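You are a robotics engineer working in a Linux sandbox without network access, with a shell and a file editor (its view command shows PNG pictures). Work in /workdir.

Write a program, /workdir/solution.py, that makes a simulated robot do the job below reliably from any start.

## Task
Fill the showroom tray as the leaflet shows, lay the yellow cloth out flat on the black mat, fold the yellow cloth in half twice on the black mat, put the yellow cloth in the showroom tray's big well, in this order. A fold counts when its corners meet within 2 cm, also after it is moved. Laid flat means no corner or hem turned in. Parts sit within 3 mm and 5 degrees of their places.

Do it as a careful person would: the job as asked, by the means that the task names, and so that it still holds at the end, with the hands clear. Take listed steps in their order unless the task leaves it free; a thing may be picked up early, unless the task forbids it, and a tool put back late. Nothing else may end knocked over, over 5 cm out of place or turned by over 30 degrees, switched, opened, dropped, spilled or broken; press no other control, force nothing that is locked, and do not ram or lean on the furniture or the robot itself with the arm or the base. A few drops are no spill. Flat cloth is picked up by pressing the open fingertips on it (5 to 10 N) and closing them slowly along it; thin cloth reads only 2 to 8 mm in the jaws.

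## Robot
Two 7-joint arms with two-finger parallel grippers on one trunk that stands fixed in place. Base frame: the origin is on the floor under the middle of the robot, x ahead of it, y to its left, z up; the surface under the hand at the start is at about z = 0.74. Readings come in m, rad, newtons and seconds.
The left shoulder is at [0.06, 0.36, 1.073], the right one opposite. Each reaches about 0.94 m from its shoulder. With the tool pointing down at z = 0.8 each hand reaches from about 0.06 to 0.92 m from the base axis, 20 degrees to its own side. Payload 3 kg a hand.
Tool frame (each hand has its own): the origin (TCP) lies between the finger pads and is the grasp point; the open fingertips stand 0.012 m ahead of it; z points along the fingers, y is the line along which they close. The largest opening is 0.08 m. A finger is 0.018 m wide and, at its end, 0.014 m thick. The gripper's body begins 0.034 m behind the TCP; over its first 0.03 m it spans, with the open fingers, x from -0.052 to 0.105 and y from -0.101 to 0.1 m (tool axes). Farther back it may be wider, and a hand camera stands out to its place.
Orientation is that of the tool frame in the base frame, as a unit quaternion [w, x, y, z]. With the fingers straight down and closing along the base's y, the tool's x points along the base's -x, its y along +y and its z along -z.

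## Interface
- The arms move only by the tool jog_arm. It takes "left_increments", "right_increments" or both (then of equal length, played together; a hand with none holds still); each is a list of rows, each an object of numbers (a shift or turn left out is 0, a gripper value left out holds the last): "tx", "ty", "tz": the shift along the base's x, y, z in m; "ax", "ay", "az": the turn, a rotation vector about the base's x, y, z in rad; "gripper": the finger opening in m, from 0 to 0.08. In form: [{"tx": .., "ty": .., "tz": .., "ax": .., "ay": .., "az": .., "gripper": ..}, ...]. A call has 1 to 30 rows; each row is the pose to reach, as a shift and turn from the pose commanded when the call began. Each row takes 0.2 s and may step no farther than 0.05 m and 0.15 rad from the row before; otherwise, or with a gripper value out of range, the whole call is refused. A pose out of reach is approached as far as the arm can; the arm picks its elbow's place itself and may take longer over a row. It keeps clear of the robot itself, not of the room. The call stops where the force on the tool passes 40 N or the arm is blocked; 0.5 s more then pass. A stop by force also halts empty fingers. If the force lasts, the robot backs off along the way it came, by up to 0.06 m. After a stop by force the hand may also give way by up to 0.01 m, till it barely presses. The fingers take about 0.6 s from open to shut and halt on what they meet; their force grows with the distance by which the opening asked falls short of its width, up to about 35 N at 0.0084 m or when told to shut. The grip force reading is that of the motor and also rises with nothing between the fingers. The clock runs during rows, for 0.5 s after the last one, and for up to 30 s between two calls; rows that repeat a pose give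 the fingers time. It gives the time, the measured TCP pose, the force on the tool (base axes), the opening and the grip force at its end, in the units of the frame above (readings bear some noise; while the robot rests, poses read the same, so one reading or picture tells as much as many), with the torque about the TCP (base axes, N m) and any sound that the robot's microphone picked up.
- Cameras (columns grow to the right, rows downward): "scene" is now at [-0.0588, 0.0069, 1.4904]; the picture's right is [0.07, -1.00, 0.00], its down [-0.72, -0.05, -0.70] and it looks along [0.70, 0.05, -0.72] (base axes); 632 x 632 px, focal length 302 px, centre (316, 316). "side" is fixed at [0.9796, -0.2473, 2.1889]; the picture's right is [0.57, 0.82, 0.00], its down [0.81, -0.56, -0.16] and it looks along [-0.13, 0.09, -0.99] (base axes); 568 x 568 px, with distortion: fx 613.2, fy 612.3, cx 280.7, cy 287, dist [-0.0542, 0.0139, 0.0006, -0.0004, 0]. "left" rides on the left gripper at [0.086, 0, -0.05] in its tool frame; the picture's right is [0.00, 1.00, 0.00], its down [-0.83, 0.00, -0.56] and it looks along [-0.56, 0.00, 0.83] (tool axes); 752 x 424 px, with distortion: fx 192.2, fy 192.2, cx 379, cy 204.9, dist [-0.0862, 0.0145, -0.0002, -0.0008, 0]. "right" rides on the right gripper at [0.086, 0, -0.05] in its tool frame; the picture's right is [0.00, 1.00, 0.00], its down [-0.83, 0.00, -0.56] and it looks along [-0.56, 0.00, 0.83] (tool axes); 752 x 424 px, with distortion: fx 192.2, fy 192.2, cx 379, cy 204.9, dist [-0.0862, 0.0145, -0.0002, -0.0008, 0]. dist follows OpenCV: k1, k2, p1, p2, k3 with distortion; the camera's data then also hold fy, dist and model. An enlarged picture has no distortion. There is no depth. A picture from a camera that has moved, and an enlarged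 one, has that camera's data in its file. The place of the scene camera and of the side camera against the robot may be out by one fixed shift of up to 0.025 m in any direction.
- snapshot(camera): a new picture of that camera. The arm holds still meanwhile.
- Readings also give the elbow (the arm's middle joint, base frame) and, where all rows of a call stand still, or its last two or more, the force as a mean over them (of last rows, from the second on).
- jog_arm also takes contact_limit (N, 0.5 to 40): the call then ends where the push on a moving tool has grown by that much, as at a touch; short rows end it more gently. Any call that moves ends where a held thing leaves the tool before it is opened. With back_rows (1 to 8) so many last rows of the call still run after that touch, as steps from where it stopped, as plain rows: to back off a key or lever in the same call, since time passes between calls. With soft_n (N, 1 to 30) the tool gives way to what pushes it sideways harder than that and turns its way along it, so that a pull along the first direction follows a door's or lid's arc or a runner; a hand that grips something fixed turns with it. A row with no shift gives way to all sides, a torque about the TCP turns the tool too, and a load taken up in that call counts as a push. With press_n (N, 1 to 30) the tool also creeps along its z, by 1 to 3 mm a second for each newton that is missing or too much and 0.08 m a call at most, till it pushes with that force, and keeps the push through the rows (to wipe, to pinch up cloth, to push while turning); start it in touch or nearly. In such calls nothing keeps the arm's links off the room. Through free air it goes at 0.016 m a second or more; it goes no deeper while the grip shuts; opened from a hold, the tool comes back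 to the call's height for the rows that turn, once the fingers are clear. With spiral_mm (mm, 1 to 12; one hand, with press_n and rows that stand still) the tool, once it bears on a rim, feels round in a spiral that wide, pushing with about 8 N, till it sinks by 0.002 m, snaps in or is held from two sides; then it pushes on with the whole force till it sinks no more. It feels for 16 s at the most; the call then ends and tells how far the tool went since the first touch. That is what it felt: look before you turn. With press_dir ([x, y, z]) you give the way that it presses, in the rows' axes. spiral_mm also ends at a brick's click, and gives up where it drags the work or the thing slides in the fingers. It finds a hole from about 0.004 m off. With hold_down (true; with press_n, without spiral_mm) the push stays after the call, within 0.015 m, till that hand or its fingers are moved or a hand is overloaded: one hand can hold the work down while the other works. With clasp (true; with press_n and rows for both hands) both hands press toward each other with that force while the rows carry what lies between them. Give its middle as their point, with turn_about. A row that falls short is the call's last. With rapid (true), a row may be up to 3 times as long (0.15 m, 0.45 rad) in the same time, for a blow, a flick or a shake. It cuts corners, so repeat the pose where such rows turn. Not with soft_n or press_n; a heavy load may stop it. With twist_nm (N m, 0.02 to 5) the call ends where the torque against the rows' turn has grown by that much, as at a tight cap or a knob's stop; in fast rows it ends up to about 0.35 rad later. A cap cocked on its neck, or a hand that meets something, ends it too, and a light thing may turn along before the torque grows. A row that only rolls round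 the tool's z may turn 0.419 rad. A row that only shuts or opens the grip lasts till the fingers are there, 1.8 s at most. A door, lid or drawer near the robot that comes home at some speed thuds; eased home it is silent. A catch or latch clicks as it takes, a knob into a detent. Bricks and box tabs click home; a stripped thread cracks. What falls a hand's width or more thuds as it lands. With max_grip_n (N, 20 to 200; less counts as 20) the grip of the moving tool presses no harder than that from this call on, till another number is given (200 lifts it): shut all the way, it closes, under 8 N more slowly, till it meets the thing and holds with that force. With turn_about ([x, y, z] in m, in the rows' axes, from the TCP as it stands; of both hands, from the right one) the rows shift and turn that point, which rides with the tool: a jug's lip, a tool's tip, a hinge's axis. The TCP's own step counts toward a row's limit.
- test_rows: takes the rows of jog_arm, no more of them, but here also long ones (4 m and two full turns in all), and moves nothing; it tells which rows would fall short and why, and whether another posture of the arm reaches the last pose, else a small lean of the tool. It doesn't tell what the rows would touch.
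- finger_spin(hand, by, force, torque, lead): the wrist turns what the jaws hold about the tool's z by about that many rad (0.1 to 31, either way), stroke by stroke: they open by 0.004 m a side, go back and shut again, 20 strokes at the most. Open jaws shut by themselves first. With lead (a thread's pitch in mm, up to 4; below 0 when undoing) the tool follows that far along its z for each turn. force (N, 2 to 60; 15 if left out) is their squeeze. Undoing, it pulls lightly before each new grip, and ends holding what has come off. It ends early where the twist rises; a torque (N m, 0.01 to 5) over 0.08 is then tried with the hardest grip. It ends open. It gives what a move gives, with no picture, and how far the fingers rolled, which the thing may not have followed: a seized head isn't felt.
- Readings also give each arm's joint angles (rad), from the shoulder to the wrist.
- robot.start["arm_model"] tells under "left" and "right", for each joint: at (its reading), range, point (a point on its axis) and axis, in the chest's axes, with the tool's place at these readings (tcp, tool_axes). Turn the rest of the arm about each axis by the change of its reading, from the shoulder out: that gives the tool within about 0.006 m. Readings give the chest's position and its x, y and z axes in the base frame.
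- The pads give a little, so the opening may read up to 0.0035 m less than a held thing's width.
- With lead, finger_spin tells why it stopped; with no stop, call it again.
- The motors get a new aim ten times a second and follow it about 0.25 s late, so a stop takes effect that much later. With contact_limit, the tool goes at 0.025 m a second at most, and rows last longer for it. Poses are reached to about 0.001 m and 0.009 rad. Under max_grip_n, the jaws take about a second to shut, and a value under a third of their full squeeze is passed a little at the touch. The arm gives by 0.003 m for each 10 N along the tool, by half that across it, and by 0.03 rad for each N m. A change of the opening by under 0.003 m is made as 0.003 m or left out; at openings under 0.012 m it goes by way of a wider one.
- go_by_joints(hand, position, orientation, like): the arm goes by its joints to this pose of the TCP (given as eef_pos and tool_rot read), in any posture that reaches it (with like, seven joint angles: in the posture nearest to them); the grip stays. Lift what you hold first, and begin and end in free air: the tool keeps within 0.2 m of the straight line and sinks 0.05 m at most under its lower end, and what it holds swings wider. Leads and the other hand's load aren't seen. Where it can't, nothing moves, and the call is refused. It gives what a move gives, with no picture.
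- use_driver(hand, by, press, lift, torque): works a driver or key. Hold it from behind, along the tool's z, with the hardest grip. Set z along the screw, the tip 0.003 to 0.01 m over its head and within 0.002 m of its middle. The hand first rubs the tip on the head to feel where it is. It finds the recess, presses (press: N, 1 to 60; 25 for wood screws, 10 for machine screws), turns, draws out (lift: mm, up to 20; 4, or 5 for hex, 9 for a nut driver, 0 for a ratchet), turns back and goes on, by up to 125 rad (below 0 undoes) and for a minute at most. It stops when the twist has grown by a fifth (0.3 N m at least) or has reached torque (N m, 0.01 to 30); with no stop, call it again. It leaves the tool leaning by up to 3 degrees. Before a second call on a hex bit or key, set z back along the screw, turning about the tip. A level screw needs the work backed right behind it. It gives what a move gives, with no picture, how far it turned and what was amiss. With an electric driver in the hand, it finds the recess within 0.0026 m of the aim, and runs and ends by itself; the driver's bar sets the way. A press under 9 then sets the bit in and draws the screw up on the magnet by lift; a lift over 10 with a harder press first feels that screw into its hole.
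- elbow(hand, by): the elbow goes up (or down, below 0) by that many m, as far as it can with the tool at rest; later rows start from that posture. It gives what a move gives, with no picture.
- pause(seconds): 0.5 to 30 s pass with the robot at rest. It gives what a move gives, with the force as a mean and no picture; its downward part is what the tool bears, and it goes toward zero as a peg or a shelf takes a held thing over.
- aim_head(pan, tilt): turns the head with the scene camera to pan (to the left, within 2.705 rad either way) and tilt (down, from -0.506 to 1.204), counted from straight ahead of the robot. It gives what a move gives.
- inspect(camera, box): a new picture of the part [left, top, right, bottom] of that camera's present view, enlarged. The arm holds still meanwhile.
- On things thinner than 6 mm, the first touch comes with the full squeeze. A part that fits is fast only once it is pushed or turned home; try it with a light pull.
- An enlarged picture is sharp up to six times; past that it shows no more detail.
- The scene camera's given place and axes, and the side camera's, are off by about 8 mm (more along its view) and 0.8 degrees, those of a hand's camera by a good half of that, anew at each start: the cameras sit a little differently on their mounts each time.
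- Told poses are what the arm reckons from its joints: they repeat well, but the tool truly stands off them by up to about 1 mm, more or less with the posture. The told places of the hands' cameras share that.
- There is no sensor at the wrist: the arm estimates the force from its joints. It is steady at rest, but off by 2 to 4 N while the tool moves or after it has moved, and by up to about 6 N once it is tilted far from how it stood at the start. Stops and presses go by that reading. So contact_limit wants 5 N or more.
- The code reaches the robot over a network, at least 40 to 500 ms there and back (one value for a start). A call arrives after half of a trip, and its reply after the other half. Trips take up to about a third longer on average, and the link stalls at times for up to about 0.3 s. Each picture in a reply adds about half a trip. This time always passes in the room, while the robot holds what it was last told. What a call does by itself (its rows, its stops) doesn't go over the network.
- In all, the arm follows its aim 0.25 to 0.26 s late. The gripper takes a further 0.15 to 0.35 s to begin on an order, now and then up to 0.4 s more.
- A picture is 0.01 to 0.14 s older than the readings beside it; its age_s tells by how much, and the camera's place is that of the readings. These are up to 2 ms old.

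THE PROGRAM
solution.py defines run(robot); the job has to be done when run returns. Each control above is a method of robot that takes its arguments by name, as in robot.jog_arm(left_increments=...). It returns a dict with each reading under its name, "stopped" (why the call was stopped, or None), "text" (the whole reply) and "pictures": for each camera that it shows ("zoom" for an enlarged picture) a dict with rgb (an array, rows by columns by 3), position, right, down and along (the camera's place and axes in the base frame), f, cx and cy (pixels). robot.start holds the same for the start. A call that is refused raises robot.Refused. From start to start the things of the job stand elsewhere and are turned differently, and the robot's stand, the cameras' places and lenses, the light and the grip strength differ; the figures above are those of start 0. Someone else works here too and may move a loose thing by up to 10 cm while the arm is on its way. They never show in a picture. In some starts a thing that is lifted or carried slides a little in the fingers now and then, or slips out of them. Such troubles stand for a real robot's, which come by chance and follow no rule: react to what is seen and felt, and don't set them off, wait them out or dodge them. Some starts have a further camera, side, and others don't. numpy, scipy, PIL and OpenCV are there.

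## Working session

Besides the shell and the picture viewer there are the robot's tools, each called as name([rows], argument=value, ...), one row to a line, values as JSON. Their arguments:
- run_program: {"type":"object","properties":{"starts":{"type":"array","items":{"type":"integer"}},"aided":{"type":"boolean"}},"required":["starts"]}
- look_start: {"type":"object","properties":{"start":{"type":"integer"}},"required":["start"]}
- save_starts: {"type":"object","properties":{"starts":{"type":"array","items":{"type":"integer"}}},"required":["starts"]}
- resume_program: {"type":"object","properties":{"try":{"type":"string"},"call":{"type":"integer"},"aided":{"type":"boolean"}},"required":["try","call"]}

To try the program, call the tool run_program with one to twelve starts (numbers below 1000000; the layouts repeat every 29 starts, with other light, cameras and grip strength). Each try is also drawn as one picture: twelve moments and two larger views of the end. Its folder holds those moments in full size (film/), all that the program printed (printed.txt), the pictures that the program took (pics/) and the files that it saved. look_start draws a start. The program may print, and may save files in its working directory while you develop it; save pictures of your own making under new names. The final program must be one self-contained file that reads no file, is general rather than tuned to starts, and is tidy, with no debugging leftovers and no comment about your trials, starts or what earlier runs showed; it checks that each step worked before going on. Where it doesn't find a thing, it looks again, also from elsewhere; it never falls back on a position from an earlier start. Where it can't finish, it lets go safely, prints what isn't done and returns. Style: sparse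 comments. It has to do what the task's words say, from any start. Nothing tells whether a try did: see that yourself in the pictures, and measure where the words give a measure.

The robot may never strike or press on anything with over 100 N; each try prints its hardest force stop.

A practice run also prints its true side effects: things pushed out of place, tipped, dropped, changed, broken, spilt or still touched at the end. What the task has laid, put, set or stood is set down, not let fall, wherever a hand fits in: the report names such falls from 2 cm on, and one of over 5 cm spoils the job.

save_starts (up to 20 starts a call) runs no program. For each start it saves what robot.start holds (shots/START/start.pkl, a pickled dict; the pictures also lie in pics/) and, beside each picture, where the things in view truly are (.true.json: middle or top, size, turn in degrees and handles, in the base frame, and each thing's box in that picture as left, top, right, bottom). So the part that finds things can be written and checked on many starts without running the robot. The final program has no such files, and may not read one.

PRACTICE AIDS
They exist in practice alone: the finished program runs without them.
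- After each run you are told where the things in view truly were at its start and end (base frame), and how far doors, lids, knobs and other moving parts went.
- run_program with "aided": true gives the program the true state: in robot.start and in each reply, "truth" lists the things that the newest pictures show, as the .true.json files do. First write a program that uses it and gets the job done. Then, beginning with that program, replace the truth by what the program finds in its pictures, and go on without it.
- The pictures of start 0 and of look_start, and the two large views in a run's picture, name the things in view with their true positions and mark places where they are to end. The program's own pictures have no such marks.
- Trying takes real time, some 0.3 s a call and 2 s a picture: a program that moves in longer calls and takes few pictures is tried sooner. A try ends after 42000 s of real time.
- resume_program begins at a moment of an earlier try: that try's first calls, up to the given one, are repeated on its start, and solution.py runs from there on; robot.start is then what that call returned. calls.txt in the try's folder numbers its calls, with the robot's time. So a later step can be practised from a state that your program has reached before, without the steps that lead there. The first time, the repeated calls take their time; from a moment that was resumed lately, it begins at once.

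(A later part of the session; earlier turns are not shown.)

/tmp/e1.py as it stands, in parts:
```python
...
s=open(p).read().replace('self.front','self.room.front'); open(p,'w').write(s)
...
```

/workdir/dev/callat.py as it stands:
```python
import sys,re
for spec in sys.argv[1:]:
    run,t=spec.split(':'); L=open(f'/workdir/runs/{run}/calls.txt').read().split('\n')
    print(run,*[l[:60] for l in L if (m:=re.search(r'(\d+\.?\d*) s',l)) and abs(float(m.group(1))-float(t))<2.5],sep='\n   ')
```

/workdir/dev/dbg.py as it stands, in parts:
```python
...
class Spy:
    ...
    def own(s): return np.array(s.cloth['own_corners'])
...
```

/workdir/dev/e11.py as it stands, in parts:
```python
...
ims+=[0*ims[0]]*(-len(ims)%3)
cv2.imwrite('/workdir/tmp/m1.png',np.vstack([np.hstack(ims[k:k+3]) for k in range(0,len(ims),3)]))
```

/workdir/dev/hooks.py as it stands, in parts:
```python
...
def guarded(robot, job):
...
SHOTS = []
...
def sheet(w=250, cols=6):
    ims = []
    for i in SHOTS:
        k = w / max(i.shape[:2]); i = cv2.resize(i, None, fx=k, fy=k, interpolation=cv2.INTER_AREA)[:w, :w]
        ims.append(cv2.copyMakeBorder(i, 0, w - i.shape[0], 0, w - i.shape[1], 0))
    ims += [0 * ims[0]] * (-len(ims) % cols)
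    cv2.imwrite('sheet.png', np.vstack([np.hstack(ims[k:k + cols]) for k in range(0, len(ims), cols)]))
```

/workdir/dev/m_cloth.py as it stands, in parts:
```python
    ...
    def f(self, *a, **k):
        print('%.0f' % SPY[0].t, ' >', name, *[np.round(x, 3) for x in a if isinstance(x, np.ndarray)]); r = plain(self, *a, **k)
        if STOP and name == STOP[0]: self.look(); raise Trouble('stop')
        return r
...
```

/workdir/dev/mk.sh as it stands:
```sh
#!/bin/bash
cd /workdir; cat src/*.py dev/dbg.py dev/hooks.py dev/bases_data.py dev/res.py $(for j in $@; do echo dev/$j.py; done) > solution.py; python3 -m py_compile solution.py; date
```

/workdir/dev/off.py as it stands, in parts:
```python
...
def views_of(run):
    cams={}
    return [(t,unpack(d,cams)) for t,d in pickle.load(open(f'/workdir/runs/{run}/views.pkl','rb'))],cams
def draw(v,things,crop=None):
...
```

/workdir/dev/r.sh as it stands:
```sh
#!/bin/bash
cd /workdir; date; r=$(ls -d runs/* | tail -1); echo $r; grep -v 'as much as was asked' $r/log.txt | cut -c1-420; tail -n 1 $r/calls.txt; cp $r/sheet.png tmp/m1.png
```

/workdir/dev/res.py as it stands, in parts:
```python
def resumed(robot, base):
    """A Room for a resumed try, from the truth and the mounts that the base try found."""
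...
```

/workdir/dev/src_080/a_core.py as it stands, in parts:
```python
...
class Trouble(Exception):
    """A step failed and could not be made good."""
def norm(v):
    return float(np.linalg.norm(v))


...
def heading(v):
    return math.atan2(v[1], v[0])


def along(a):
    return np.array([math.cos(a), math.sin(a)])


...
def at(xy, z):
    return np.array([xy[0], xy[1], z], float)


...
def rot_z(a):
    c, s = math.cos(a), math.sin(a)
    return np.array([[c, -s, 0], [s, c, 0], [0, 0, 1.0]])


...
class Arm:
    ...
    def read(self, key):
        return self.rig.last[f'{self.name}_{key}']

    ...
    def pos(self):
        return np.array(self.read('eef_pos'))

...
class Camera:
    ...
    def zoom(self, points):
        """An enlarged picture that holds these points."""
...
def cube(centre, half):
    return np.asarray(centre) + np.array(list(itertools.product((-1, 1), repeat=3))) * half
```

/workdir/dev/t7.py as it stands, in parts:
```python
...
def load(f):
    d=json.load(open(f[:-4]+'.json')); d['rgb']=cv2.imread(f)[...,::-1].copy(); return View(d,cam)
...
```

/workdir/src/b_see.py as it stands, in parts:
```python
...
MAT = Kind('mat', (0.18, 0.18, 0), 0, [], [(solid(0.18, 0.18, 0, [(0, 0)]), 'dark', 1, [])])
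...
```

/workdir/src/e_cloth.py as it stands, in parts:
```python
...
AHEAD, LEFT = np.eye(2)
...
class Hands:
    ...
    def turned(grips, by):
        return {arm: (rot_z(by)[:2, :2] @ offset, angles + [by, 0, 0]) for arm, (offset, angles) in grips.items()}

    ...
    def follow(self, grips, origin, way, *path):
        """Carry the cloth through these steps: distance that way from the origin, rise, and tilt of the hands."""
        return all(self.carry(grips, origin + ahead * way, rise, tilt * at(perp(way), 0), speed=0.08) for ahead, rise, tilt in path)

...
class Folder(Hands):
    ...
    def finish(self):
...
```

```bash
cd /workdir && cat > dev/s.py <<'E'
# compact summary of a batch: one token per look
import sys, re, glob
for r in sorted(glob.glob('runs/%s_*' % sys.argv[1])):
    if len(sys.argv) > 2 and not any(r.endswith('start' + s) for s in sys.argv[2:]): continue
    L = open(r + '/log.txt').read().split('\n'); out = []
    k = next((i for i, l in enumerate(L) if 'TRAY FILLED' in l), None)
    print('==', r[5:], sum('MOVE' in l for l in L), 'moves', L[k] if k is not None else '')
    for l in L[(k or -1) + 1:]:
        m = re.match(r'(\d+) LOOK f(\d) (\d+)% at \[\s*(-?\d+)\s+(-?\d+)\].*gaps \[(.*?)\]', l)
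        if m:
            g = list(map(int, m[6].split()))
            out.append('[%s: %s,%s gap %d]' % (m[1], m[4], m[5], max(g)) if m[2] != '0' else m[3] + '%')
        elif ' > ' in l and 'spread' not in l: out.append(l.split('>')[1].split()[0].replace('fold_', 'F') + ('@' + l.split()[0] if 'fold_once' in l else ''))
        elif 'carry failed' in l: out.append('LOST' if 'left the tool' in l else 'CARRYFAIL(' + l[:110] + ')')
        elif l.startswith('   [') and 'as much as was asked' not in l and 'left the tool' not in l: out.append('<' + l.strip()[:110] + '>')
        elif 'Trouble' in l or 'Error' in l: out.append(l.strip()[:100])
        elif re.match(r'\d+ +(MARK|layers|neat)', l): out.append('{' + ' '.join(l.split()[1:]) + '}')
    print(' '.join(out))
E
python3 dev/s.py 082; grep -h 'LOOK f2' runs/082_start15[0-6]/log.txt | sed 's/ sides / s/; s/ diag / d/; s/ | open / o/; s/ top 0.7/ t/; s/  */ /g' | cut -c1-200
```

```text
== 082_start145 15 moves 477 TRAY FILLED
28% move 66% 61% 80% move 103% Fonce@638 Fagain [735: 668,174 gap 21] shove [761: 567,197 gap 23] stow [814: 642,-344 gap 24]
== 082_start147 20 moves 608 TRAY FILLED
33% move 33% LOST 23% 31% fetch 49% LOST 44% 87% 78% move 104% move 105% Fonce@1008 Fagain [1111: 738,171 gap 30] shove [1140: 636,194 gap 36] shove [1164: 616,198 gap 37] stow [1228: 699,-352 gap 168] fetch 38% 49% move fetch 52% 69% 78% move 103% smooth 92% 77% move 104% move 104% move 105% move 105% move 105% move fetch 45% 76% 74% 75% 74% if len(STUCK) >= LIMIT[0]: raise Trouble('limit') <run_path>.Trouble: limit
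== 082_start148 17 moves 522 TRAY FILLED
28% 29% 68% 77% move 103% move 105% Fonce@759 Fagain [868: 747,106 gap 20] shove [870: 746,106 gap 20] shove [871: 746,106 gap 20] shove [872: 746,106 gap 20] shove [874: 746,107 gap 20] shove [875: 746,106 gap 20] 30% 61% move 62% 65% 59% 61% 64% 62% 82% move 105% Fonce@1397 Fagain [1511: 722,106 gap 26] shove [1540: 626,130 gap 26] shove [1566: 620,132 gap 27] stow [1624: 692,-448 gap 26]
== 082_start150 17 moves 597 TRAY FILLED
32% 82% 80% move 104% move 105% Fonce@765 Fagain [882: 686,231 gap 24] shove [917: 567,263 gap 24] stow [975: 645,-287 gap 25]
== 082_start151 16 moves 611 TRAY FILLED
31% 59% 67% 73% 77% move 103% move 105% Fonce@910 Fagain [1033: 661,106 gap 40] shove [1072: 575,128 gap 41] shove [1099: 567,130 gap 41] shove [1126: 561,131 gap 40] stow [1184: 647,-388 gap 37]
== 082_start152 17 moves 570 TRAY FILLED
25% 67% 81% move 103% Fonce@701 Fagain [808: 735,126 gap 16] shove <[827.7] stopped in row 3 (left hand): the force on the tool passed its limit at 40 N (the readings are from af> [837: 631,152 gap 14] shove [863: 619,156 gap 14] stow [919: 691,-391 gap 13]
== 082_start155 20 moves 671 TRAY FILLED
30% move 32% 69% move fetch 28% 51% 77% move 101% move 102% Fonce@963 move 102% Fonce@988 Fagain [1104: 687,266 gap 22] shove [1132: 562,294 gap 22] stow <[1171.9] the right forearm leant on something, up to 32 N | stopped in row 7 (right hand): the arm was blocked> CARRYFAIL(1172   carry failed stopped in row 7 (right hand): the arm was blocked (forearm on something outside); the com) <[1175.8] the right forearm leant on something, up to 19 N> <[1188.5] the right forearm leant on something, up to 15 N> <[1212.3] the right forearm leant on something, up to 52 N | stopped in row 14 (right hand): the arm was blocke>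 [1228: 611,23 gap 34] 21% move 22% 16% fetch 37% 38% 60% 72% 79% move 103% Fonce@1666 move 103% Fonce@1692 Fagain [1806: 677,284 gap 41] shove [1833: 564,310 gap 42] move 30% move 27% 60% 76% move 101% Fonce@2031 move 101% 87% 81% if len(STUCK) >= LIMIT[0]: raise Trouble('limit') <run_path>.Trouble: limit
== 082_start156 21 moves 641 TRAY FILLED
32% move 35% 52% 51% 45% 57% 64% 83% 77% move 103% smooth 91% 84% 92% 79% move 104% smooth 92% 86% 82% move 105% smooth 95% 83% move 105% Fonce@1630 Fagain [1732: 684,166 gap 16] shove [1767: 582,192 gap 16] move 31% 50% move 56% 80% move 103% Fonce@1939 Fagain [2048: 688,171 gap 15] shove [2076: 564,203 gap 21] stow [2133: 645,-341 gap 21] if len(STUCK) >= LIMIT[0]: raise Trouble('limit') <run_path>.Trouble: limit
882 LOOK f2 28% at [686 231] s[142 142 132 138] d[199 193] dent 2 bulge 10 o0.26 gaps [19 24 14 7 13 14] t68 [[593, 205, 752], [607, 195, 743], [593, 215, 743], [595, 201, 746]]
917 LOOK f2 27% at [567 263] s[143 143 126 134] d[194 191] dent 2 bulge 7 o0.26 gaps [21 24 17 5 18 16] t67 [[472, 242, 736], [489, 231, 730], [479, 252, 723], [475, 239, 733]]
975 LOOK f2 27% at [ 645 -287] s[135 139 135 124] d[185 192] dent 0 bulge 7 o0.26 gaps [23 25 16 3 16 19] t7 [[719, -225, 749], [713, -246, 755], [706, -222, 758], [718, -228, 750]]
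1033 LOOK f2 30% at [661 106] s[153 137 125 133] d[189 197] dent 0 bulge 13 o0.26 gaps [32 40 16 6 15 30] t77 [[577, 78, 749], [606, 91, 745], [566, 86, 743], [579, 77, 743]]
1072 LOOK f2 29% at [575 128] s[146 139 125 136] d[187 198] dent 0 bulge 12 o0.26 gaps [34 41 15 6 17 33] t73 [[491, 101, 744], [523, 112, 744], [484, 109, 731], [493, 100, 738]]
1099 LOOK f2 28% at [567 130] s[136 137 122 140] d[182 196] dent 0 bulge 12 o0.26 gaps [34 41 17 8 21 32] t73 [[482, 104, 739], [514, 115, 743], [479, 114, 721], [486, 103, 732]]
1126 LOOK f2 28% at [561 131] s[134 139 123 136] d[182 195] dent 0 bulge 12 o0.26 gaps [33 40 19 8 24 32] t72 [[477, 106, 736], [508, 117, 742], [479, 116, 714], [481, 105, 729]]
1184 LOOK f2 27% at [ 647 -388] s[143 137 134 119] d[181 195] dent 3 bulge 13 o0.26 gaps [33 37 14 4 13 31] t75 [[716, -330, 749], [691, -351, 752], [710, -319, 750], [716, -332, 752]]
808 LOOK f2 29% at [735 126] s[140 141 130 136] d[190 197] dent 1 bulge 9 o0.26 gaps [16 12 5 3 6 14] t78 [[644, 108, 745], [653, 96, 750], [645, 102, 743], [647, 107, 744]]
837 LOOK f2 28% at [631 152] s[140 141 124 135] d[186 195] dent 1 bulge 9 o0.25 gaps [14 9 7 4 9 12] t77 [[540, 136, 743], [547, 125, 748], [543, 128, 741], [544, 135, 742]]
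863 LOOK f2 28% at [619 156] s[138 143 125 134] d[185 196] dent 1 bulge 9 o0.25 gaps [14 11 7 4 9 13] t76 [[528, 141, 739], [534, 130, 746], [531, 133, 736], [532, 140, 738]]
919 LOOK f2 27% at [ 691 -391] s[139 140 127 128] d[179 198] dent 0 bulge 8 o0.26 gaps [13 4 8 2 9 11] t64 [[752, -325, 749], [760, -335, 749], [757, -333, 750], [753, -326, 750]]
1104 LOOK f2 28% at [687 266] s[144 137 129 143] d[198 192] dent 2 bulge 9 o0.27 gaps [22 20 13 9 11 21] t67 [[598, 234, 756], [615, 230, 742], [598, 240, 747], [596, 228, 750]]
1132 LOOK f2 28% at [562 294] s[140 135 122 140] d[191 187] dent 1 bulge 10 o0.26 gaps [22 20 13 9 13 20] t62 [[470, 266, 735], [491, 262, 731], [476, 274, 726], [471, 262, 727]]
1228 LOOK f2 16% at [611 23] s[166 28 130 101] d[164 149] dent 0 bulge 27 o0.17 gaps [34 24 21 4 20 32] t8 [[609, 93, 741], [606, 60, 749], [594, 80, 744], [612, 90, 741]]
1806 LOOK f2 30% at [677 284] s[133 142 136 140] d[194 196] dent 1 bulge 20 o0.28 gaps [ 3 2 39 39 2 41] t73 [[591, 250, 746], [593, 248, 747], [593, 250, 746], [598, 288, 753]]
1833 LOOK f2 28% at [564 310] s[133 139 119 144] d[187 191] dent 2 bulge 23 o0.26 gaps [ 3 3 39 41 2 42] t67 [[482, 277, 732], [482, 275, 734], [482, 278, 734], [487, 315, 746]]
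1732 LOOK f2 27% at [684 166] s[136 141 125 136] d[184 197] dent -0 bulge 9 o0.25 gaps [10 16 4 4 6 14] t84 [[599, 137, 754], [605, 132, 747], [597, 142, 757], [597, 138, 757]]
1767 LOOK f2 25% at [582 192] s[140 142 101 137] d[175 191] dent 3 bulge 11 o0.23 gaps [11 16 4 3 5 13] t83 [[493, 192, 748], [498, 184, 743], [492, 197, 750], [491, 193, 750]]
2048 LOOK f2 28% at [688 171] s[137 140 131 134] d[189 194] dent 0 bulge 11 o0.26 gaps [11 14 2 15 15 15] t81 [[601, 143, 743], [606, 147, 752], [598, 157, 747], [598, 158, 745]]
2076 LOOK f2 27% at [564 203] s[142 137 122 126] d[181 192] dent 0 bulge 13 o0.26 gaps [19 15 8 18 21 19] t8 [[488, 181, 720], [481, 183, 738], [476, 195, 731], [479, 196, 724]]
2133 LOOK f2 27% at [ 645 -341] s[135 147 126 122] d[179 194] dent 0 bulge 11 o0.26 gaps [18 12 7 21 21 17] t68 [[706, -289, 766], [711, -283, 750], [706, -272, 753], [699, -272, 755]]
```

```bash
cd /workdir && cat dev/off.py | head -40; cat > dev/ends.py <<'E'
# montage of the views of given kinds from a batch
import sys, glob, pickle, cv2, numpy as np
batch, keys = sys.argv[1], sys.argv[2].split(','); W = int(sys.argv[3]) if len(sys.argv) > 3 else 300; cols = int(sys.argv[4]) if len(sys.argv) > 4 else 6
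ims = []
for r in sorted(glob.glob('runs/%s*' % batch)):
    prev = ''
    for tag, d in pickle.load(open(r + '/views.pkl', 'rb')):
        name = tag.split('/')[0] + ':' + d['name']
        if any(name.startswith(k) for k in keys) or 'after' in keys and prev.startswith('lying') and tag.startswith('view_of'):
            i = cv2.imdecode(d['png'], 1)[..., ::-1]
            if tag.startswith('view_of'):
                m = (i[..., 2] > 90) & (i[..., 0] < 0.55 * i[..., 1]) & (i[..., 1] > 0.75 * i[..., 2]); y, x = map(lambda a: int(np.median(a)), np.nonzero(m)); h = 150
                i = cv2.copyMakeBorder(i, h, h, h, h, 0)[y:y + 2 * h, x:x + 2 * h]
            k = W / max(i.shape[:2]); i = cv2.resize(i, None, fx=k, fy=k, interpolation=cv2.INTER_AREA)[:W, :W]
            i = cv2.copyMakeBorder(i, 0, W - i.shape[0], 0, W - i.shape[1], 0).copy()
            cv2.putText(i, r.split('start')[1] + ' ' + tag.split('@')[1], (3, 14), 0, 0.5, (0, 0, 255), 1); ims.append(i)
        prev = tag
ims += [0 * ims[0]] * (-len(ims) % cols)
cv2.imwrite('tmp/m1.png', np.vstack([np.hstack(ims[k:k + cols]) for k in range(0, len(ims), cols)])); print(len(ims))
E
python3 dev/ends.py 082 lying_corner:right,after 300 6
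```

```text
import json,glob,sys,pickle,os,time
sys.path.insert(0,'/workdir')
for _f in sorted(glob.glob('/workdir/src/*.py')): exec(compile(open(_f).read(),_f,'exec'))
from dev.mont import mont
from dev.truth import things as true_things
np.set_printoptions(precision=4,suppress=True,linewidth=170)
class FakeCam:
    def __init__(s,name): s.name=name; s.mount=np.zeros(6); s.gain=np.ones(3); s.arm=None if name=='scene' else name
def unpack(d,cams):
    v=View.__new__(View); vars(v).update({k:x for k,x in d.items() if k not in('png','name','mount','gain')})
    v.rgb=cv2.imdecode(d['png'],1); v.tints={}
    v.camera=cams.setdefault(d['name'],FakeCam(d['name'])); v.saved=(d['mount'],d['gain']); return v
def views_of(run):
    cams={}
    return [(t,unpack(d,cams)) for t,d in pickle.load(open(f'/workdir/runs/{run}/views.pkl','rb'))],cams
def draw(v,things,crop=None):
    im=v.rgb[...,::-1].copy(); S=16
    for t in things:
        for pts in [e[0] for e in t.kind.edges]+t.kind.bodies[1:]:
            h=cv2.convexHull((v.project(t.world(pts))*S).astype(np.int32)); cv2.polylines(im,[h],True,(0,255,255),1,cv2.LINE_AA,4)
    c=cv2.findContours(hand_mask(v),0,1)[0]; cv2.drawContours(im,c,-1,(255,0,255),1)
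    return im
KINDS={'pack':PACK,'head':WATCH,'charger':CHARGER,'bottle':BOTTLE}
def truth_parts(ts):
    out=[]
    for t in ts:
        k=KINDS.get(t['name'].split()[-1])
        if k:
            p=np.array(t['centre']); 
            if t.get('tilt',0)==0 and abs(p[2]-0.74-k.half[2])<0.0011: p[2]=0.74+k.half[2]
            out.append(Thing(k,{CHARGER:'blue',BOTTLE:'sky'}.get(k,t['name'].split()[0]),p,math.radians(t['yaw'])))
    return out
24
```

View /workdir/tmp/m1.png

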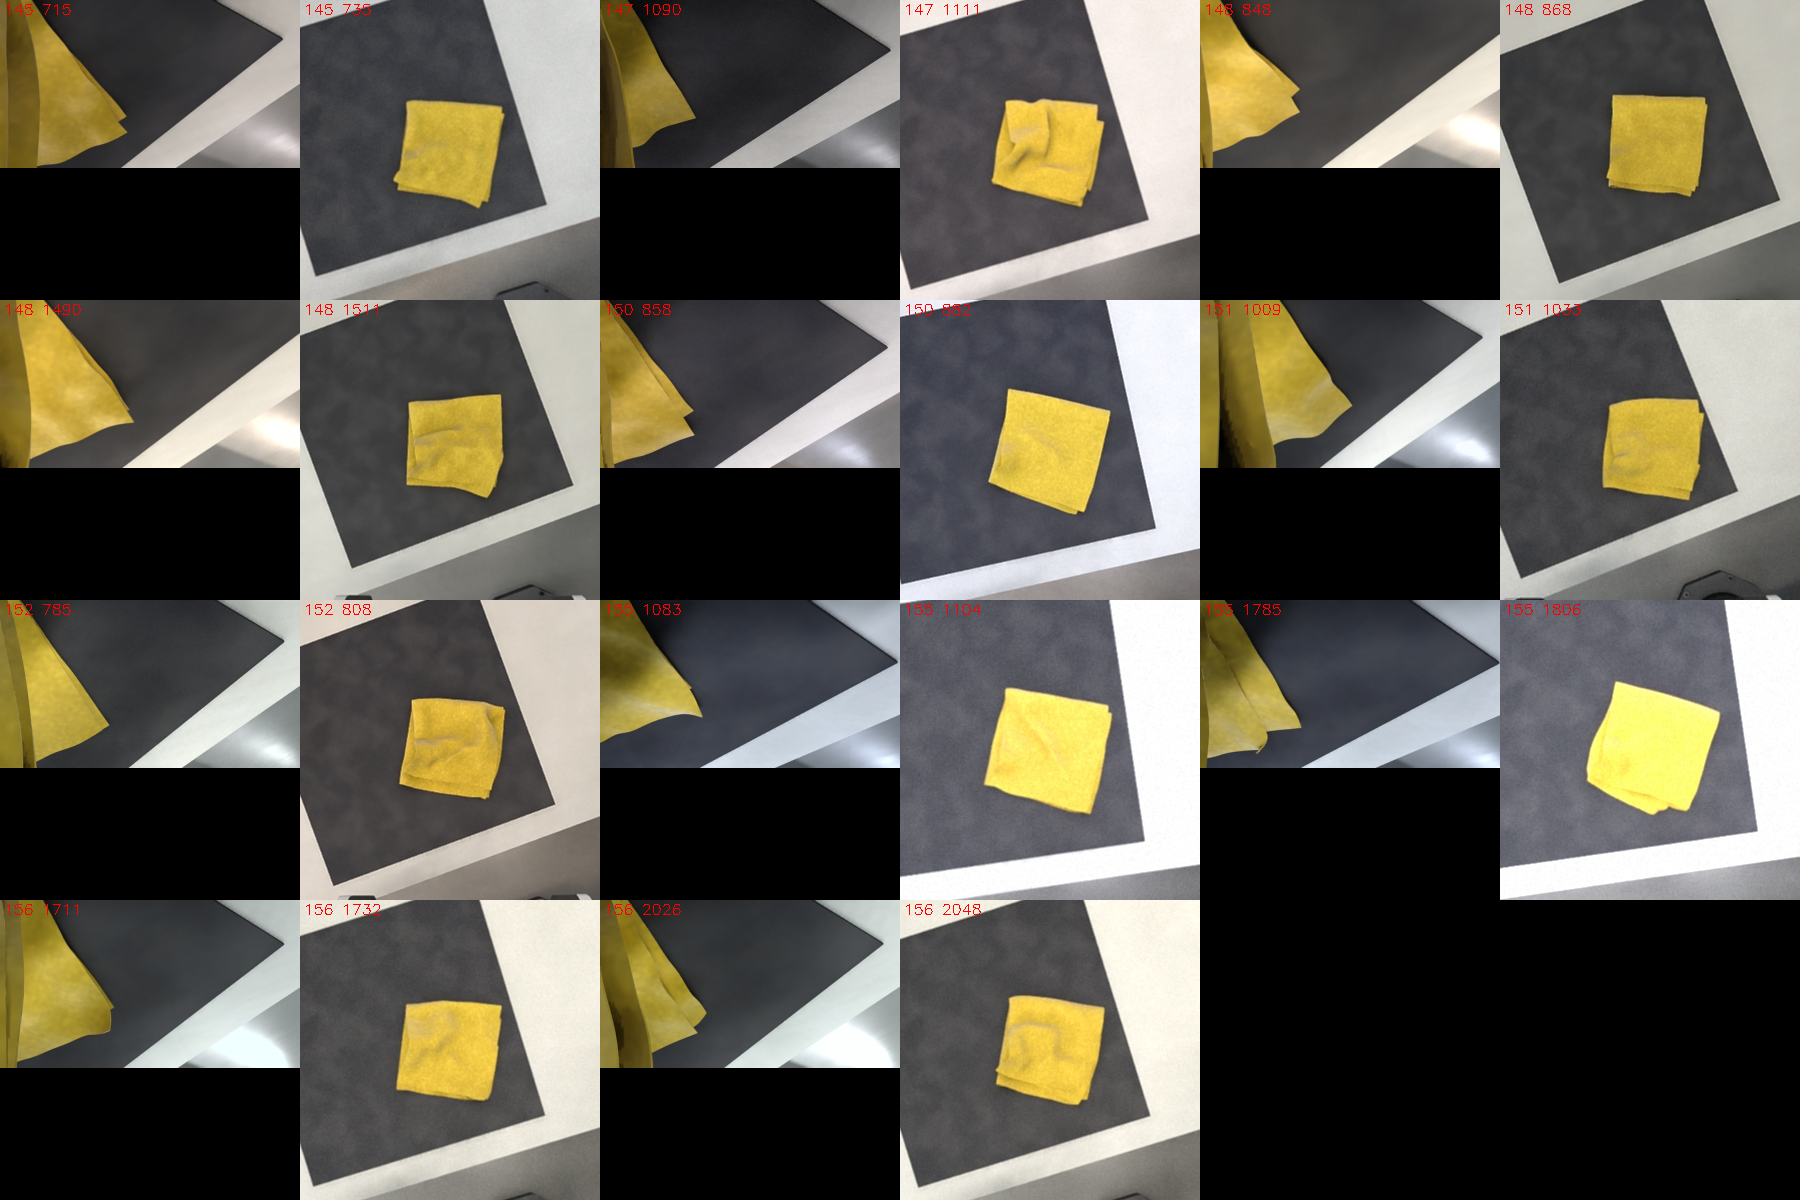

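```bash
cd /workdir && cat dev/u.py dev/res.py | cut -c1-260; python3 dev/callat.py 082_start151:1000; grep -A3 'fold_again' runs/082_start1*/log.txt | grep 'corner \[' | cut -c10-200 | awk 'NR%2==0'
```

```text
def trace(tag, F, cam=None):
    arm = F.rig.right
    v = cam.snap() if cam else F.rig.head.zoom(cube(at(F.grips([a for a in F.rig.arms if a.opening < 0.05] or [arm])[0], 0.81), [0.08, 0.12, 0.09]))
    im = v.rgb[..., ::-1].copy()
    if cam: im = im[100:, 214:538].copy()
    cv2.putText(im, '%s %.0f' % (tag, SPY[0].t), (5, 30), 0, 1.0, (0, 0, 255), 2); SHOTS.append(im); sheet()
    print('%.0f' % SPY[0].t, '  ', tag, np.round(SPY[0].own() * 1000).astype(int).tolist(), 'max', gaps4().max(), [a.width for a in F.rig.arms])
_carry = Folder.carry
def _carry2(self, grips, *a, **k):
    r = _carry(self, grips, *a, **k); SPY[0].t > 930 and a[1] < 0.135 and trace('c', self, self.rig.right.camera); return r
Folder.carry = _carry2
def _no(self, *a): raise Trouble('undone')
Folder.spread = Folder.fetch = Folder.move = _no
def job(robot):
    room = resumed(robot, 125); F = Folder(room); F.where = F.home; LIMIT[0] = 7
    F.finish(); return 'done'
def run(robot): guarded(robot, job)

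def resumed(robot, base):
    """A Room for a resumed try, from the truth and the mounts that the base try found."""
    import os
    first = pickle.load(open('/workdir/shots/%d/start.pkl' % (base % 29), 'rb')) if False else None
    for k, v in BASES[base]['start'].items(): robot.start.setdefault(k, v)
    robot.start.setdefault('pictures', {})
    rig = Rig(robot); room = Room(rig); B = BASES[base]
    for arm in rig.arms:
        j = arm.read('joint angles'); want = arm.azimuth(arm.pos) + arm.side * (j[6] + math.pi)
        arm.angles[0] = want + wrap(arm.angles[0] - want)
    for cam in (rig.head, rig.left.camera, rig.right.camera):
        cam.mount, cam.gain = map(np.array, B['cams'][cam.name])
    well = np.array(B['well']); room.tray = Thing(tray_kind([]), None, well); room.mat = Thing(MAT, None, well + [0.092, 0.575, -0.006])
    room.leaflet = np.array(B['leaflet'][0]), np.array(B['leaflet'][1])
    room.parts = [Thing(PACK, 'red', well, 0)]
    room.parts = [g for step in Filler(room).steps for g in step]
    for p in room.parts: p.placed = p
    return room
082_start151
   432 998.5 s jog_arm
   433 1001.0 s jog_arm
start145/log.txt-    corner [577. 150.] expected [586. 128.] [[676, 119, 888], [677, 116, 882], [586, 140, 743], [585, 144, 753]]
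start147/log.txt-    corner [649. 149.] expected [635. 129.] [[648, 151, 743], [727, 112, 865], [724, 116, 880], [668, 140, 743]]
start148/log.txt-    corner [658.  78.] expected [637.  68.] [[728, 59, 887], [666, 69, 743], [654, 85, 743], [731, 51, 880]]
start148/log.txt-    corner [632.  79.] expected [637.  68.] [[644, 71, 749], [640, 74, 755], [728, 57, 883], [730, 53, 878]]
start150/log.txt-    corner [593. 212.] expected [587. 178.] [[674, 169, 883], [607, 195, 743], [592, 213, 744], [679, 158, 876]]
start151/log.txt-    corner [579.  77.] expected [586.  79.] [[676, 70, 888], [608, 89, 755], [577, 77, 743], [678, 65, 885]]
start152/log.txt-    corner [646. 101.] expected [637.  79.] [[725, 69, 881], [729, 62, 879], [645, 102, 743], [647, 107, 744]]
start155/log.txt-    corner [595. 242.] expected [586. 228.] [[669, 217, 878], [615, 230, 743], [599, 239, 751], [672, 209, 881]]
start155/log.txt-    corner [588. 253.] expected [586. 228.] [[591, 251, 748], [674, 212, 877], [675, 212, 871], [600, 286, 756]]
start156/log.txt-    corner [593. 146.] expected [586. 129.] [[606, 139, 762], [605, 132, 749], [676, 119, 885], [679, 113, 884]]
start156/log.txt-    corner [600. 147.] expected [586. 129.] [[602, 143, 743], [678, 114, 883], [675, 121, 885], [599, 157, 747]]
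```

```bash
cd /workdir && cat > dev/u3.py <<'E'

def lay_test(self, grips, corner, length):
    start = np.maximum(self.room.mat.pos[:2] - MAT.half[:2] + [0.035, 0.14], 0.14); arm = self.rig.right
    V = {'z': [(-0.04, 0.26, 0), (0, 0.232, 0), (0.1, 0.187, 0), (0.17, 0.12, 0)],
         'shallow': [(-0.14, 0.27, 0), (-0.14, 0.19, 0), (0.1, 0.187, 0), (0.17, 0.12, 0)],
         'mid': [(-0.14, 0.27, 0), (-0.14, 0.11, 0), (0.17, 0.12, 0)],
         'deep': [(-0.14, 0.27, 0), (-0.14, 0.035, 0), (0.08, 0.035, -0.2), (0.17, 0.12, 0)]}
    for rep in range(2):
        for name, h in (('z', -0.33), ('shallow', -0.33), ('mid', -0.33), ('deep', -0.33), ('shallow', 0.1), ('mid', 0.1), ('deep', 0.1)):
            way = along(h); s = start - (h > 0) * 0.06 * LEFT
            if not self.follow(self.turned(grips, h - heading(length)), s, way, (0.05, 0.27, 0), *V[name]): raise Trouble('lost')
            c = s + 0.04 * way
            v = arm.camera.zoom(cube(at(c, 0.744), [0.07, 0.1, 0])); im = v.rgb[..., ::-1].copy()
            cv2.putText(im, '%s %.1f' % (name, h), (5, 40), 0, 1.5, (0, 0, 255), 2); SHOTS.append(im); sheet(260, 7)
            o = SPY[0].own(); low = o[o[:, 2] < 0.82]
            print('%.0f' % SPY[0].t, name, h, np.round((low - at(s, 0.742)) @ rot_z(h) * 1000).tolist(), 'gap %.0f' % (1000 * norm(low[0] - low[-1])))
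    raise Trouble('end')
Folder.fold_again = lay_test
def _no(self, *a): raise Trouble('undone')
Folder.spread = Folder.fetch = Folder.move = _no
def job(robot):
    room = resumed(robot, 125); F = Folder(room); F.where = F.home; LIMIT[0] = 7
    F.finish(); return 'done'
def run(robot): guarded(robot, job)
E
dev/mk.sh m_cloth u3
```

```text
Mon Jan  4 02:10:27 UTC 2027
```

resume_program(try="048_start125", call=450, aided=true)

```text
start 125: the program ran to its end; ended at 1172 s after 113 calls; force stops 0; side effects: sh cloth is still touched; picture: runs/083_start125/film.png
truly, at the start (base frame, m): small cleaner bottle middle [0.73, -0.048, 0.78], turned -48.0 degrees; round watch charger middle [0.648, -0.053, 0.746], turned 93.0 degrees; green watch head middle [0.708, -0.19, 0.745], turned -86.0 degrees; green strap pack middle [0.847, -0.052, 0.772], turned -18.0 degrees; round watch charger middle [0.608, -0.191, 0.746], turned 22.0 degrees; purple watch head middle [0.811, -0.186, 0.745], turned 3.0 degrees; purple strap pack middle [0.695, 0.028, 0.772], turned -106.0 degrees; round watch charger middle [0.636, -0.11, 0.746], turned 170.0 degrees; orange watch head middle [0.758, -0.118, 0.745], turned -154.0 degrees; orange strap pack middle [0.759, -0.207, 0.772], turned -94.0 degrees; round watch charger middle [0.572, -0.1, 0.746], turned 0.0 degrees; red watch head middle [0.854, -0.114, 0.745], turned 129.0 degrees; red strap pack middle [0.594, 0.017, 0.772], turned -64.0 degrees; yellow cloth middle [0.724, 0.243, 0.76], its own corners [[0.724, 0.34, 0.743], [0.71, 0.249, 0.743], [0.711, 0.106, 0.743], [0.654, 0.266, 0.744]], 28% lying open; black mat top [0.73, 0.24, 0.742], turned -90.0 degrees; showroom tray's big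 well top [0.638, -0.335, 0.748], turned -90.0 degrees
truly, at the end (base frame, m): small cleaner bottle middle [0.848, -0.475, 0.788], turned -48.0 degrees; round watch charger middle [0.848, -0.425, 0.754], turned 3.0 degrees; green watch head middle [0.77, -0.282, 0.753], turned -90.0 degrees; green strap pack middle [0.574, -0.469, 0.78], turned -90.0 degrees; round watch charger middle [0.848, -0.275, 0.754], turned 22.0 degrees; purple watch head middle [0.77, -0.345, 0.753], turned -90.0 degrees; purple strap pack middle [0.618, -0.47, 0.78], turned -90.0 degrees; round watch charger middle [0.848, -0.375, 0.754], turned -85.0 degrees; orange watch head middle [0.77, -0.406, 0.753], turned -90.0 degrees; orange strap pack middle [0.662, -0.471, 0.78], turned -90.0 degrees; round watch charger middle [0.849, -0.324, 0.754], turned 30.0 degrees; red watch head middle [0.77, -0.467, 0.753], turned -91.0 degrees; red strap pack middle [0.706, -0.471, 0.78], turned -90.0 degrees; yellow cloth middle [0.707, 0.14, 0.788], its own corners [[0.75, 0.105, 0.886], [0.605, 0.066, 0.753], [0.607, 0.06, 0.743], [0.754, 0.103, 0.884]], 33% lying open; black mat top [0.73, 0.24, 0.742], turned -90.0 degrees; showroom tray's big well top [0.638, -0.335, 0.748], turned -90.0 degrees
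Trouble('end')
```

```bash
cd /workdir && dev/r.sh | cut -c1-200
```

```text
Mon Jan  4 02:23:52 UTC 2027
runs/083_start125
883 LOOK f0 105% at [700 209] sides [274 273 272 269] diag [387 382] dent 0 bulge 6 | open 0.98 gaps [271 274 268 272 386 381] top 0.748
883  > fold_once
    pinched 0.0022 0.0025 | 8:6.8/0.2,6.9/0.7
    corner [476.  86.] expected [476.  86.] [[482, 90, 724], [667, -109, 741], [671, -112, 743], [484, 85, 726]]
971 z -0.33 [[19.0, -55.0, 9.0], [22.0, -58.0, 1.0]] gap 9
987 shallow -0.33 [[23.0, -63.0, 8.0], [24.0, -64.0, 1.0]] gap 7
1001 mid -0.33 [[17.0, -73.0, 9.0], [17.0, -76.0, 1.0]] gap 9
1018 deep -0.33 [[12.0, -74.0, 8.0], [12.0, -79.0, 1.0]] gap 8
1034 shallow 0.1 [[12.0, -74.0, 8.0], [14.0, -77.0, 1.0]] gap 8
1050 mid 0.1 [[11.0, -74.0, 8.0], [14.0, -80.0, 1.0]] gap 10
1066 deep 0.1 [[11.0, -75.0, 9.0], [12.0, -79.0, 1.0]] gap 9
1078 z -0.33 [[5.0, -64.0, 10.0], [8.0, -68.0, 1.0]] gap 10
1093 shallow -0.33 [[12.0, -74.0, 10.0], [13.0, -76.0, 1.0]] gap 9
1108 mid -0.33 [[8.0, -76.0, 9.0], [10.0, -79.0, 1.0]] gap 9
1124 deep -0.33 [[11.0, -77.0, 11.0], [10.0, -81.0, 1.0]] gap 11
1140 shallow 0.1 [[11.0, -74.0, 9.0], [13.0, -77.0, 1.0]] gap 9
1156 mid 0.1 [[10.0, -76.0, 9.0], [12.0, -82.0, 1.0]] gap 10
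1172 deep 0.1 [[12.0, -76.0, 11.0], [13.0, -82.0, 1.0]] gap 12
Traceback (most recent call last):
  File "solution.py", line 2368, in guarded
    end = job(robot)
  File "solution.py", line 2474, in job
    F.finish(); return 'done'
    ~~~~~~~~^^
  File "solution.py", line 2250, in finish
    self.fold_once(cloth)
    ~~~~~~~~~~~~~~^^^^^^^
  File "solution.py", line 2446, in f
    print('%.0f' % SPY[0].t, ' >', name, *[np.round(x, 3) for x in a if isinstance(x, np.ndarray)]); r = plain(self, *a, **k)
                                                                                                         ~~~~~^^^^^^^^^^^^^^^
  File "solution.py", line 2120, in fold_once
    self.take_end(square)
    ~~~~~~~~~~~~~^^^^^^^^
  File "solution.py", line 2148, in take_end
    return grips and self.fold_again(grips, corner - middle, -perp(way))
                     ~~~~~~~~~~~~~~~^^^^^^^^^^^^^^^^^^^^^^^^^^^^^^^^^^^^
  File "solution.py", line 2468, in lay_test
    raise Trouble('end')
<run_path>.Trouble: end
563 1172.2 s inspect
```

View /workdir/tmp/m1.png

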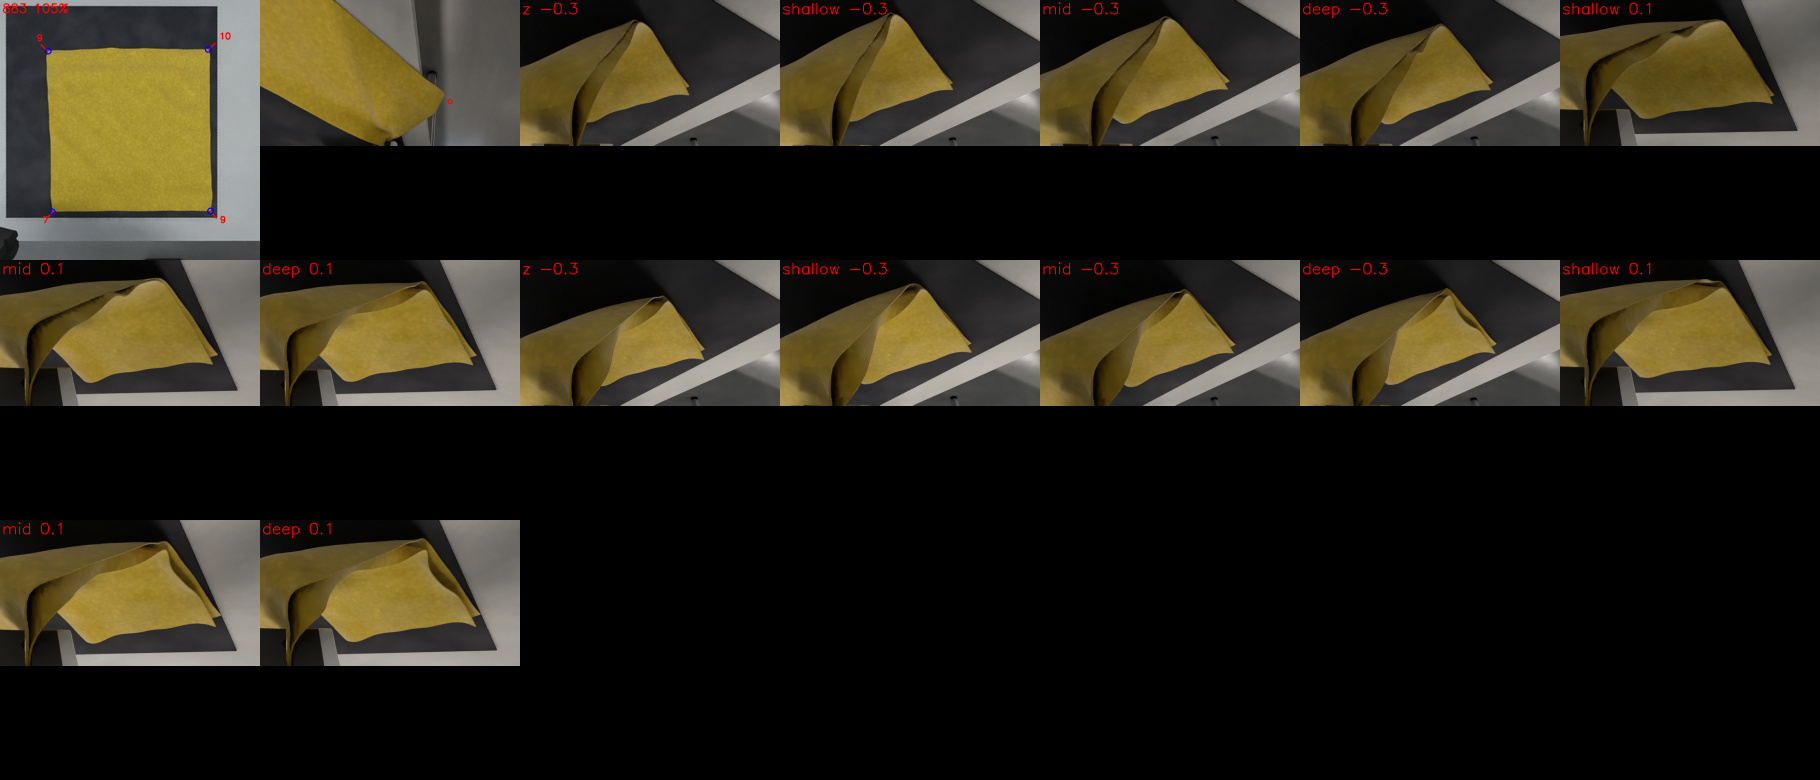

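```bash
cd /workdir && cat > dev/stag.py <<'E'
import sys, re, glob, numpy as np
def R(a): return np.array([[np.cos(a), -np.sin(a), 0], [np.sin(a), np.cos(a), 0], [0, 0, 1]])
for r in sorted(glob.glob('runs/%s_*' % sys.argv[1])):
    L = open(r + '/log.txt').read().split('\n')
    for i, l in enumerate(L):
        if '> fold_again' in l:
            get = lambda s: np.array(eval(s[s.index('[['):]), float)
            a = get([x for x in L[:i] if x.startswith('    corner')][-1]); b = get([x for x in L[i:] if x.startswith('    corner')][1])
            o = np.argsort(a[:, 0]); f = o[2:]; f = f[np.argsort(a[f, 2])]
            p = [x for x in L[:i] if 'pinched' in x][-1].split('|')[0][11:]; lk = [x for x in L[:i] if 'LOOK' in x][-1]
            print(r[-3:], l.split()[0], p, 'strip: top-bottom (out, toFold, z)', np.round((a[f[1]] - a[f[0]]) @ R(-np.pi / 4)), 'z', a[f, 2] - 740, ' left', np.round(np.linalg.norm(a[o[0]] - a[o[1]])),
                  '| relaid', np.round((b[f[1]] - b[f[0]]) @ R(-0.33) * [-1, 1, 1]), lk[lk.index('gaps'):][:31])
E
python3 dev/stag.py 082; python3 dev/ends.py 082 take_end 450 4
```

```text
145 706  0.0017 0.0017  strip: top-bottom (out, toFold, z) [ 4. -3.  0.] z [1. 1.]  left 10.0 | relaid [ -2.  -3. -10.] gaps [267 265 270 267 377 379] 
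147 1080  0.002 0.002  strip: top-bottom (out, toFold, z) [7. 3. 0.] z [1. 1.]  left 12.0 | relaid [22.  4.  0.] gaps [272 266 269 271 386 376] 
148 837  0.0018 0.0018  strip: top-bottom (out, toFold, z) [11. 13.  0.] z [3. 3.]  left 11.0 | relaid [17. 11.  0.] gaps [267 264 271 273 387 373] 
148 1481  0.0018 0.0022  strip: top-bottom (out, toFold, z) [ 4. -0.  1.] z [1. 2.]  left 6.0 | relaid [-5. -2. -6.] gaps [265 264 269 258 373 374] 
150 846  0.002 0.002  strip: top-bottom (out, toFold, z) [-8. -5.  2.] z [3. 5.]  left 9.0 | relaid [-20. -12.  -1.] gaps [271 269 267 271 387 376] 
151 998  0.0023 0.002  strip: top-bottom (out, toFold, z) [-13.   4.   1.] z [1. 2.]  left 7.0 | relaid [-25.  21.  12.] gaps [264 267 272 271 390 370] 
152 774  0.002 0.002  strip: top-bottom (out, toFold, z) [-8. 13.  0.] z [1. 1.]  left 9.0 | relaid [-0.  5.  1.] gaps [269 267 268 264 383 372] 
155 1072  0.0022 0.0019  strip: top-bottom (out, toFold, z) [-8. -4.  5.] z [1. 6.]  left 19.0 | relaid [-18.  -3.  -8.] gaps [267 269 270 267 383 376] 
155 1774  0.0019 0.0022  strip: top-bottom (out, toFold, z) [ 12. -30.   1.] z [0. 1.]  left 7.0 | relaid [ -3. -36.  -8.] gaps [269 265 265 273 377 381] 
156 1700  0.002 0.002  strip: top-bottom (out, toFold, z) [3. 4. 0.] z [1. 1.]  left 6.0 | relaid [ 1.  7. 13.] gaps [272 267 264 266 383 373] 
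156 2016  0.002 0.002  strip: top-bottom (out, toFold, z) [ 6. -1.  7.] z [2. 9.]  left 10.0 | relaid [ -7. -12.  -4.] gaps [260 273 262 264 376 373] 
12
```

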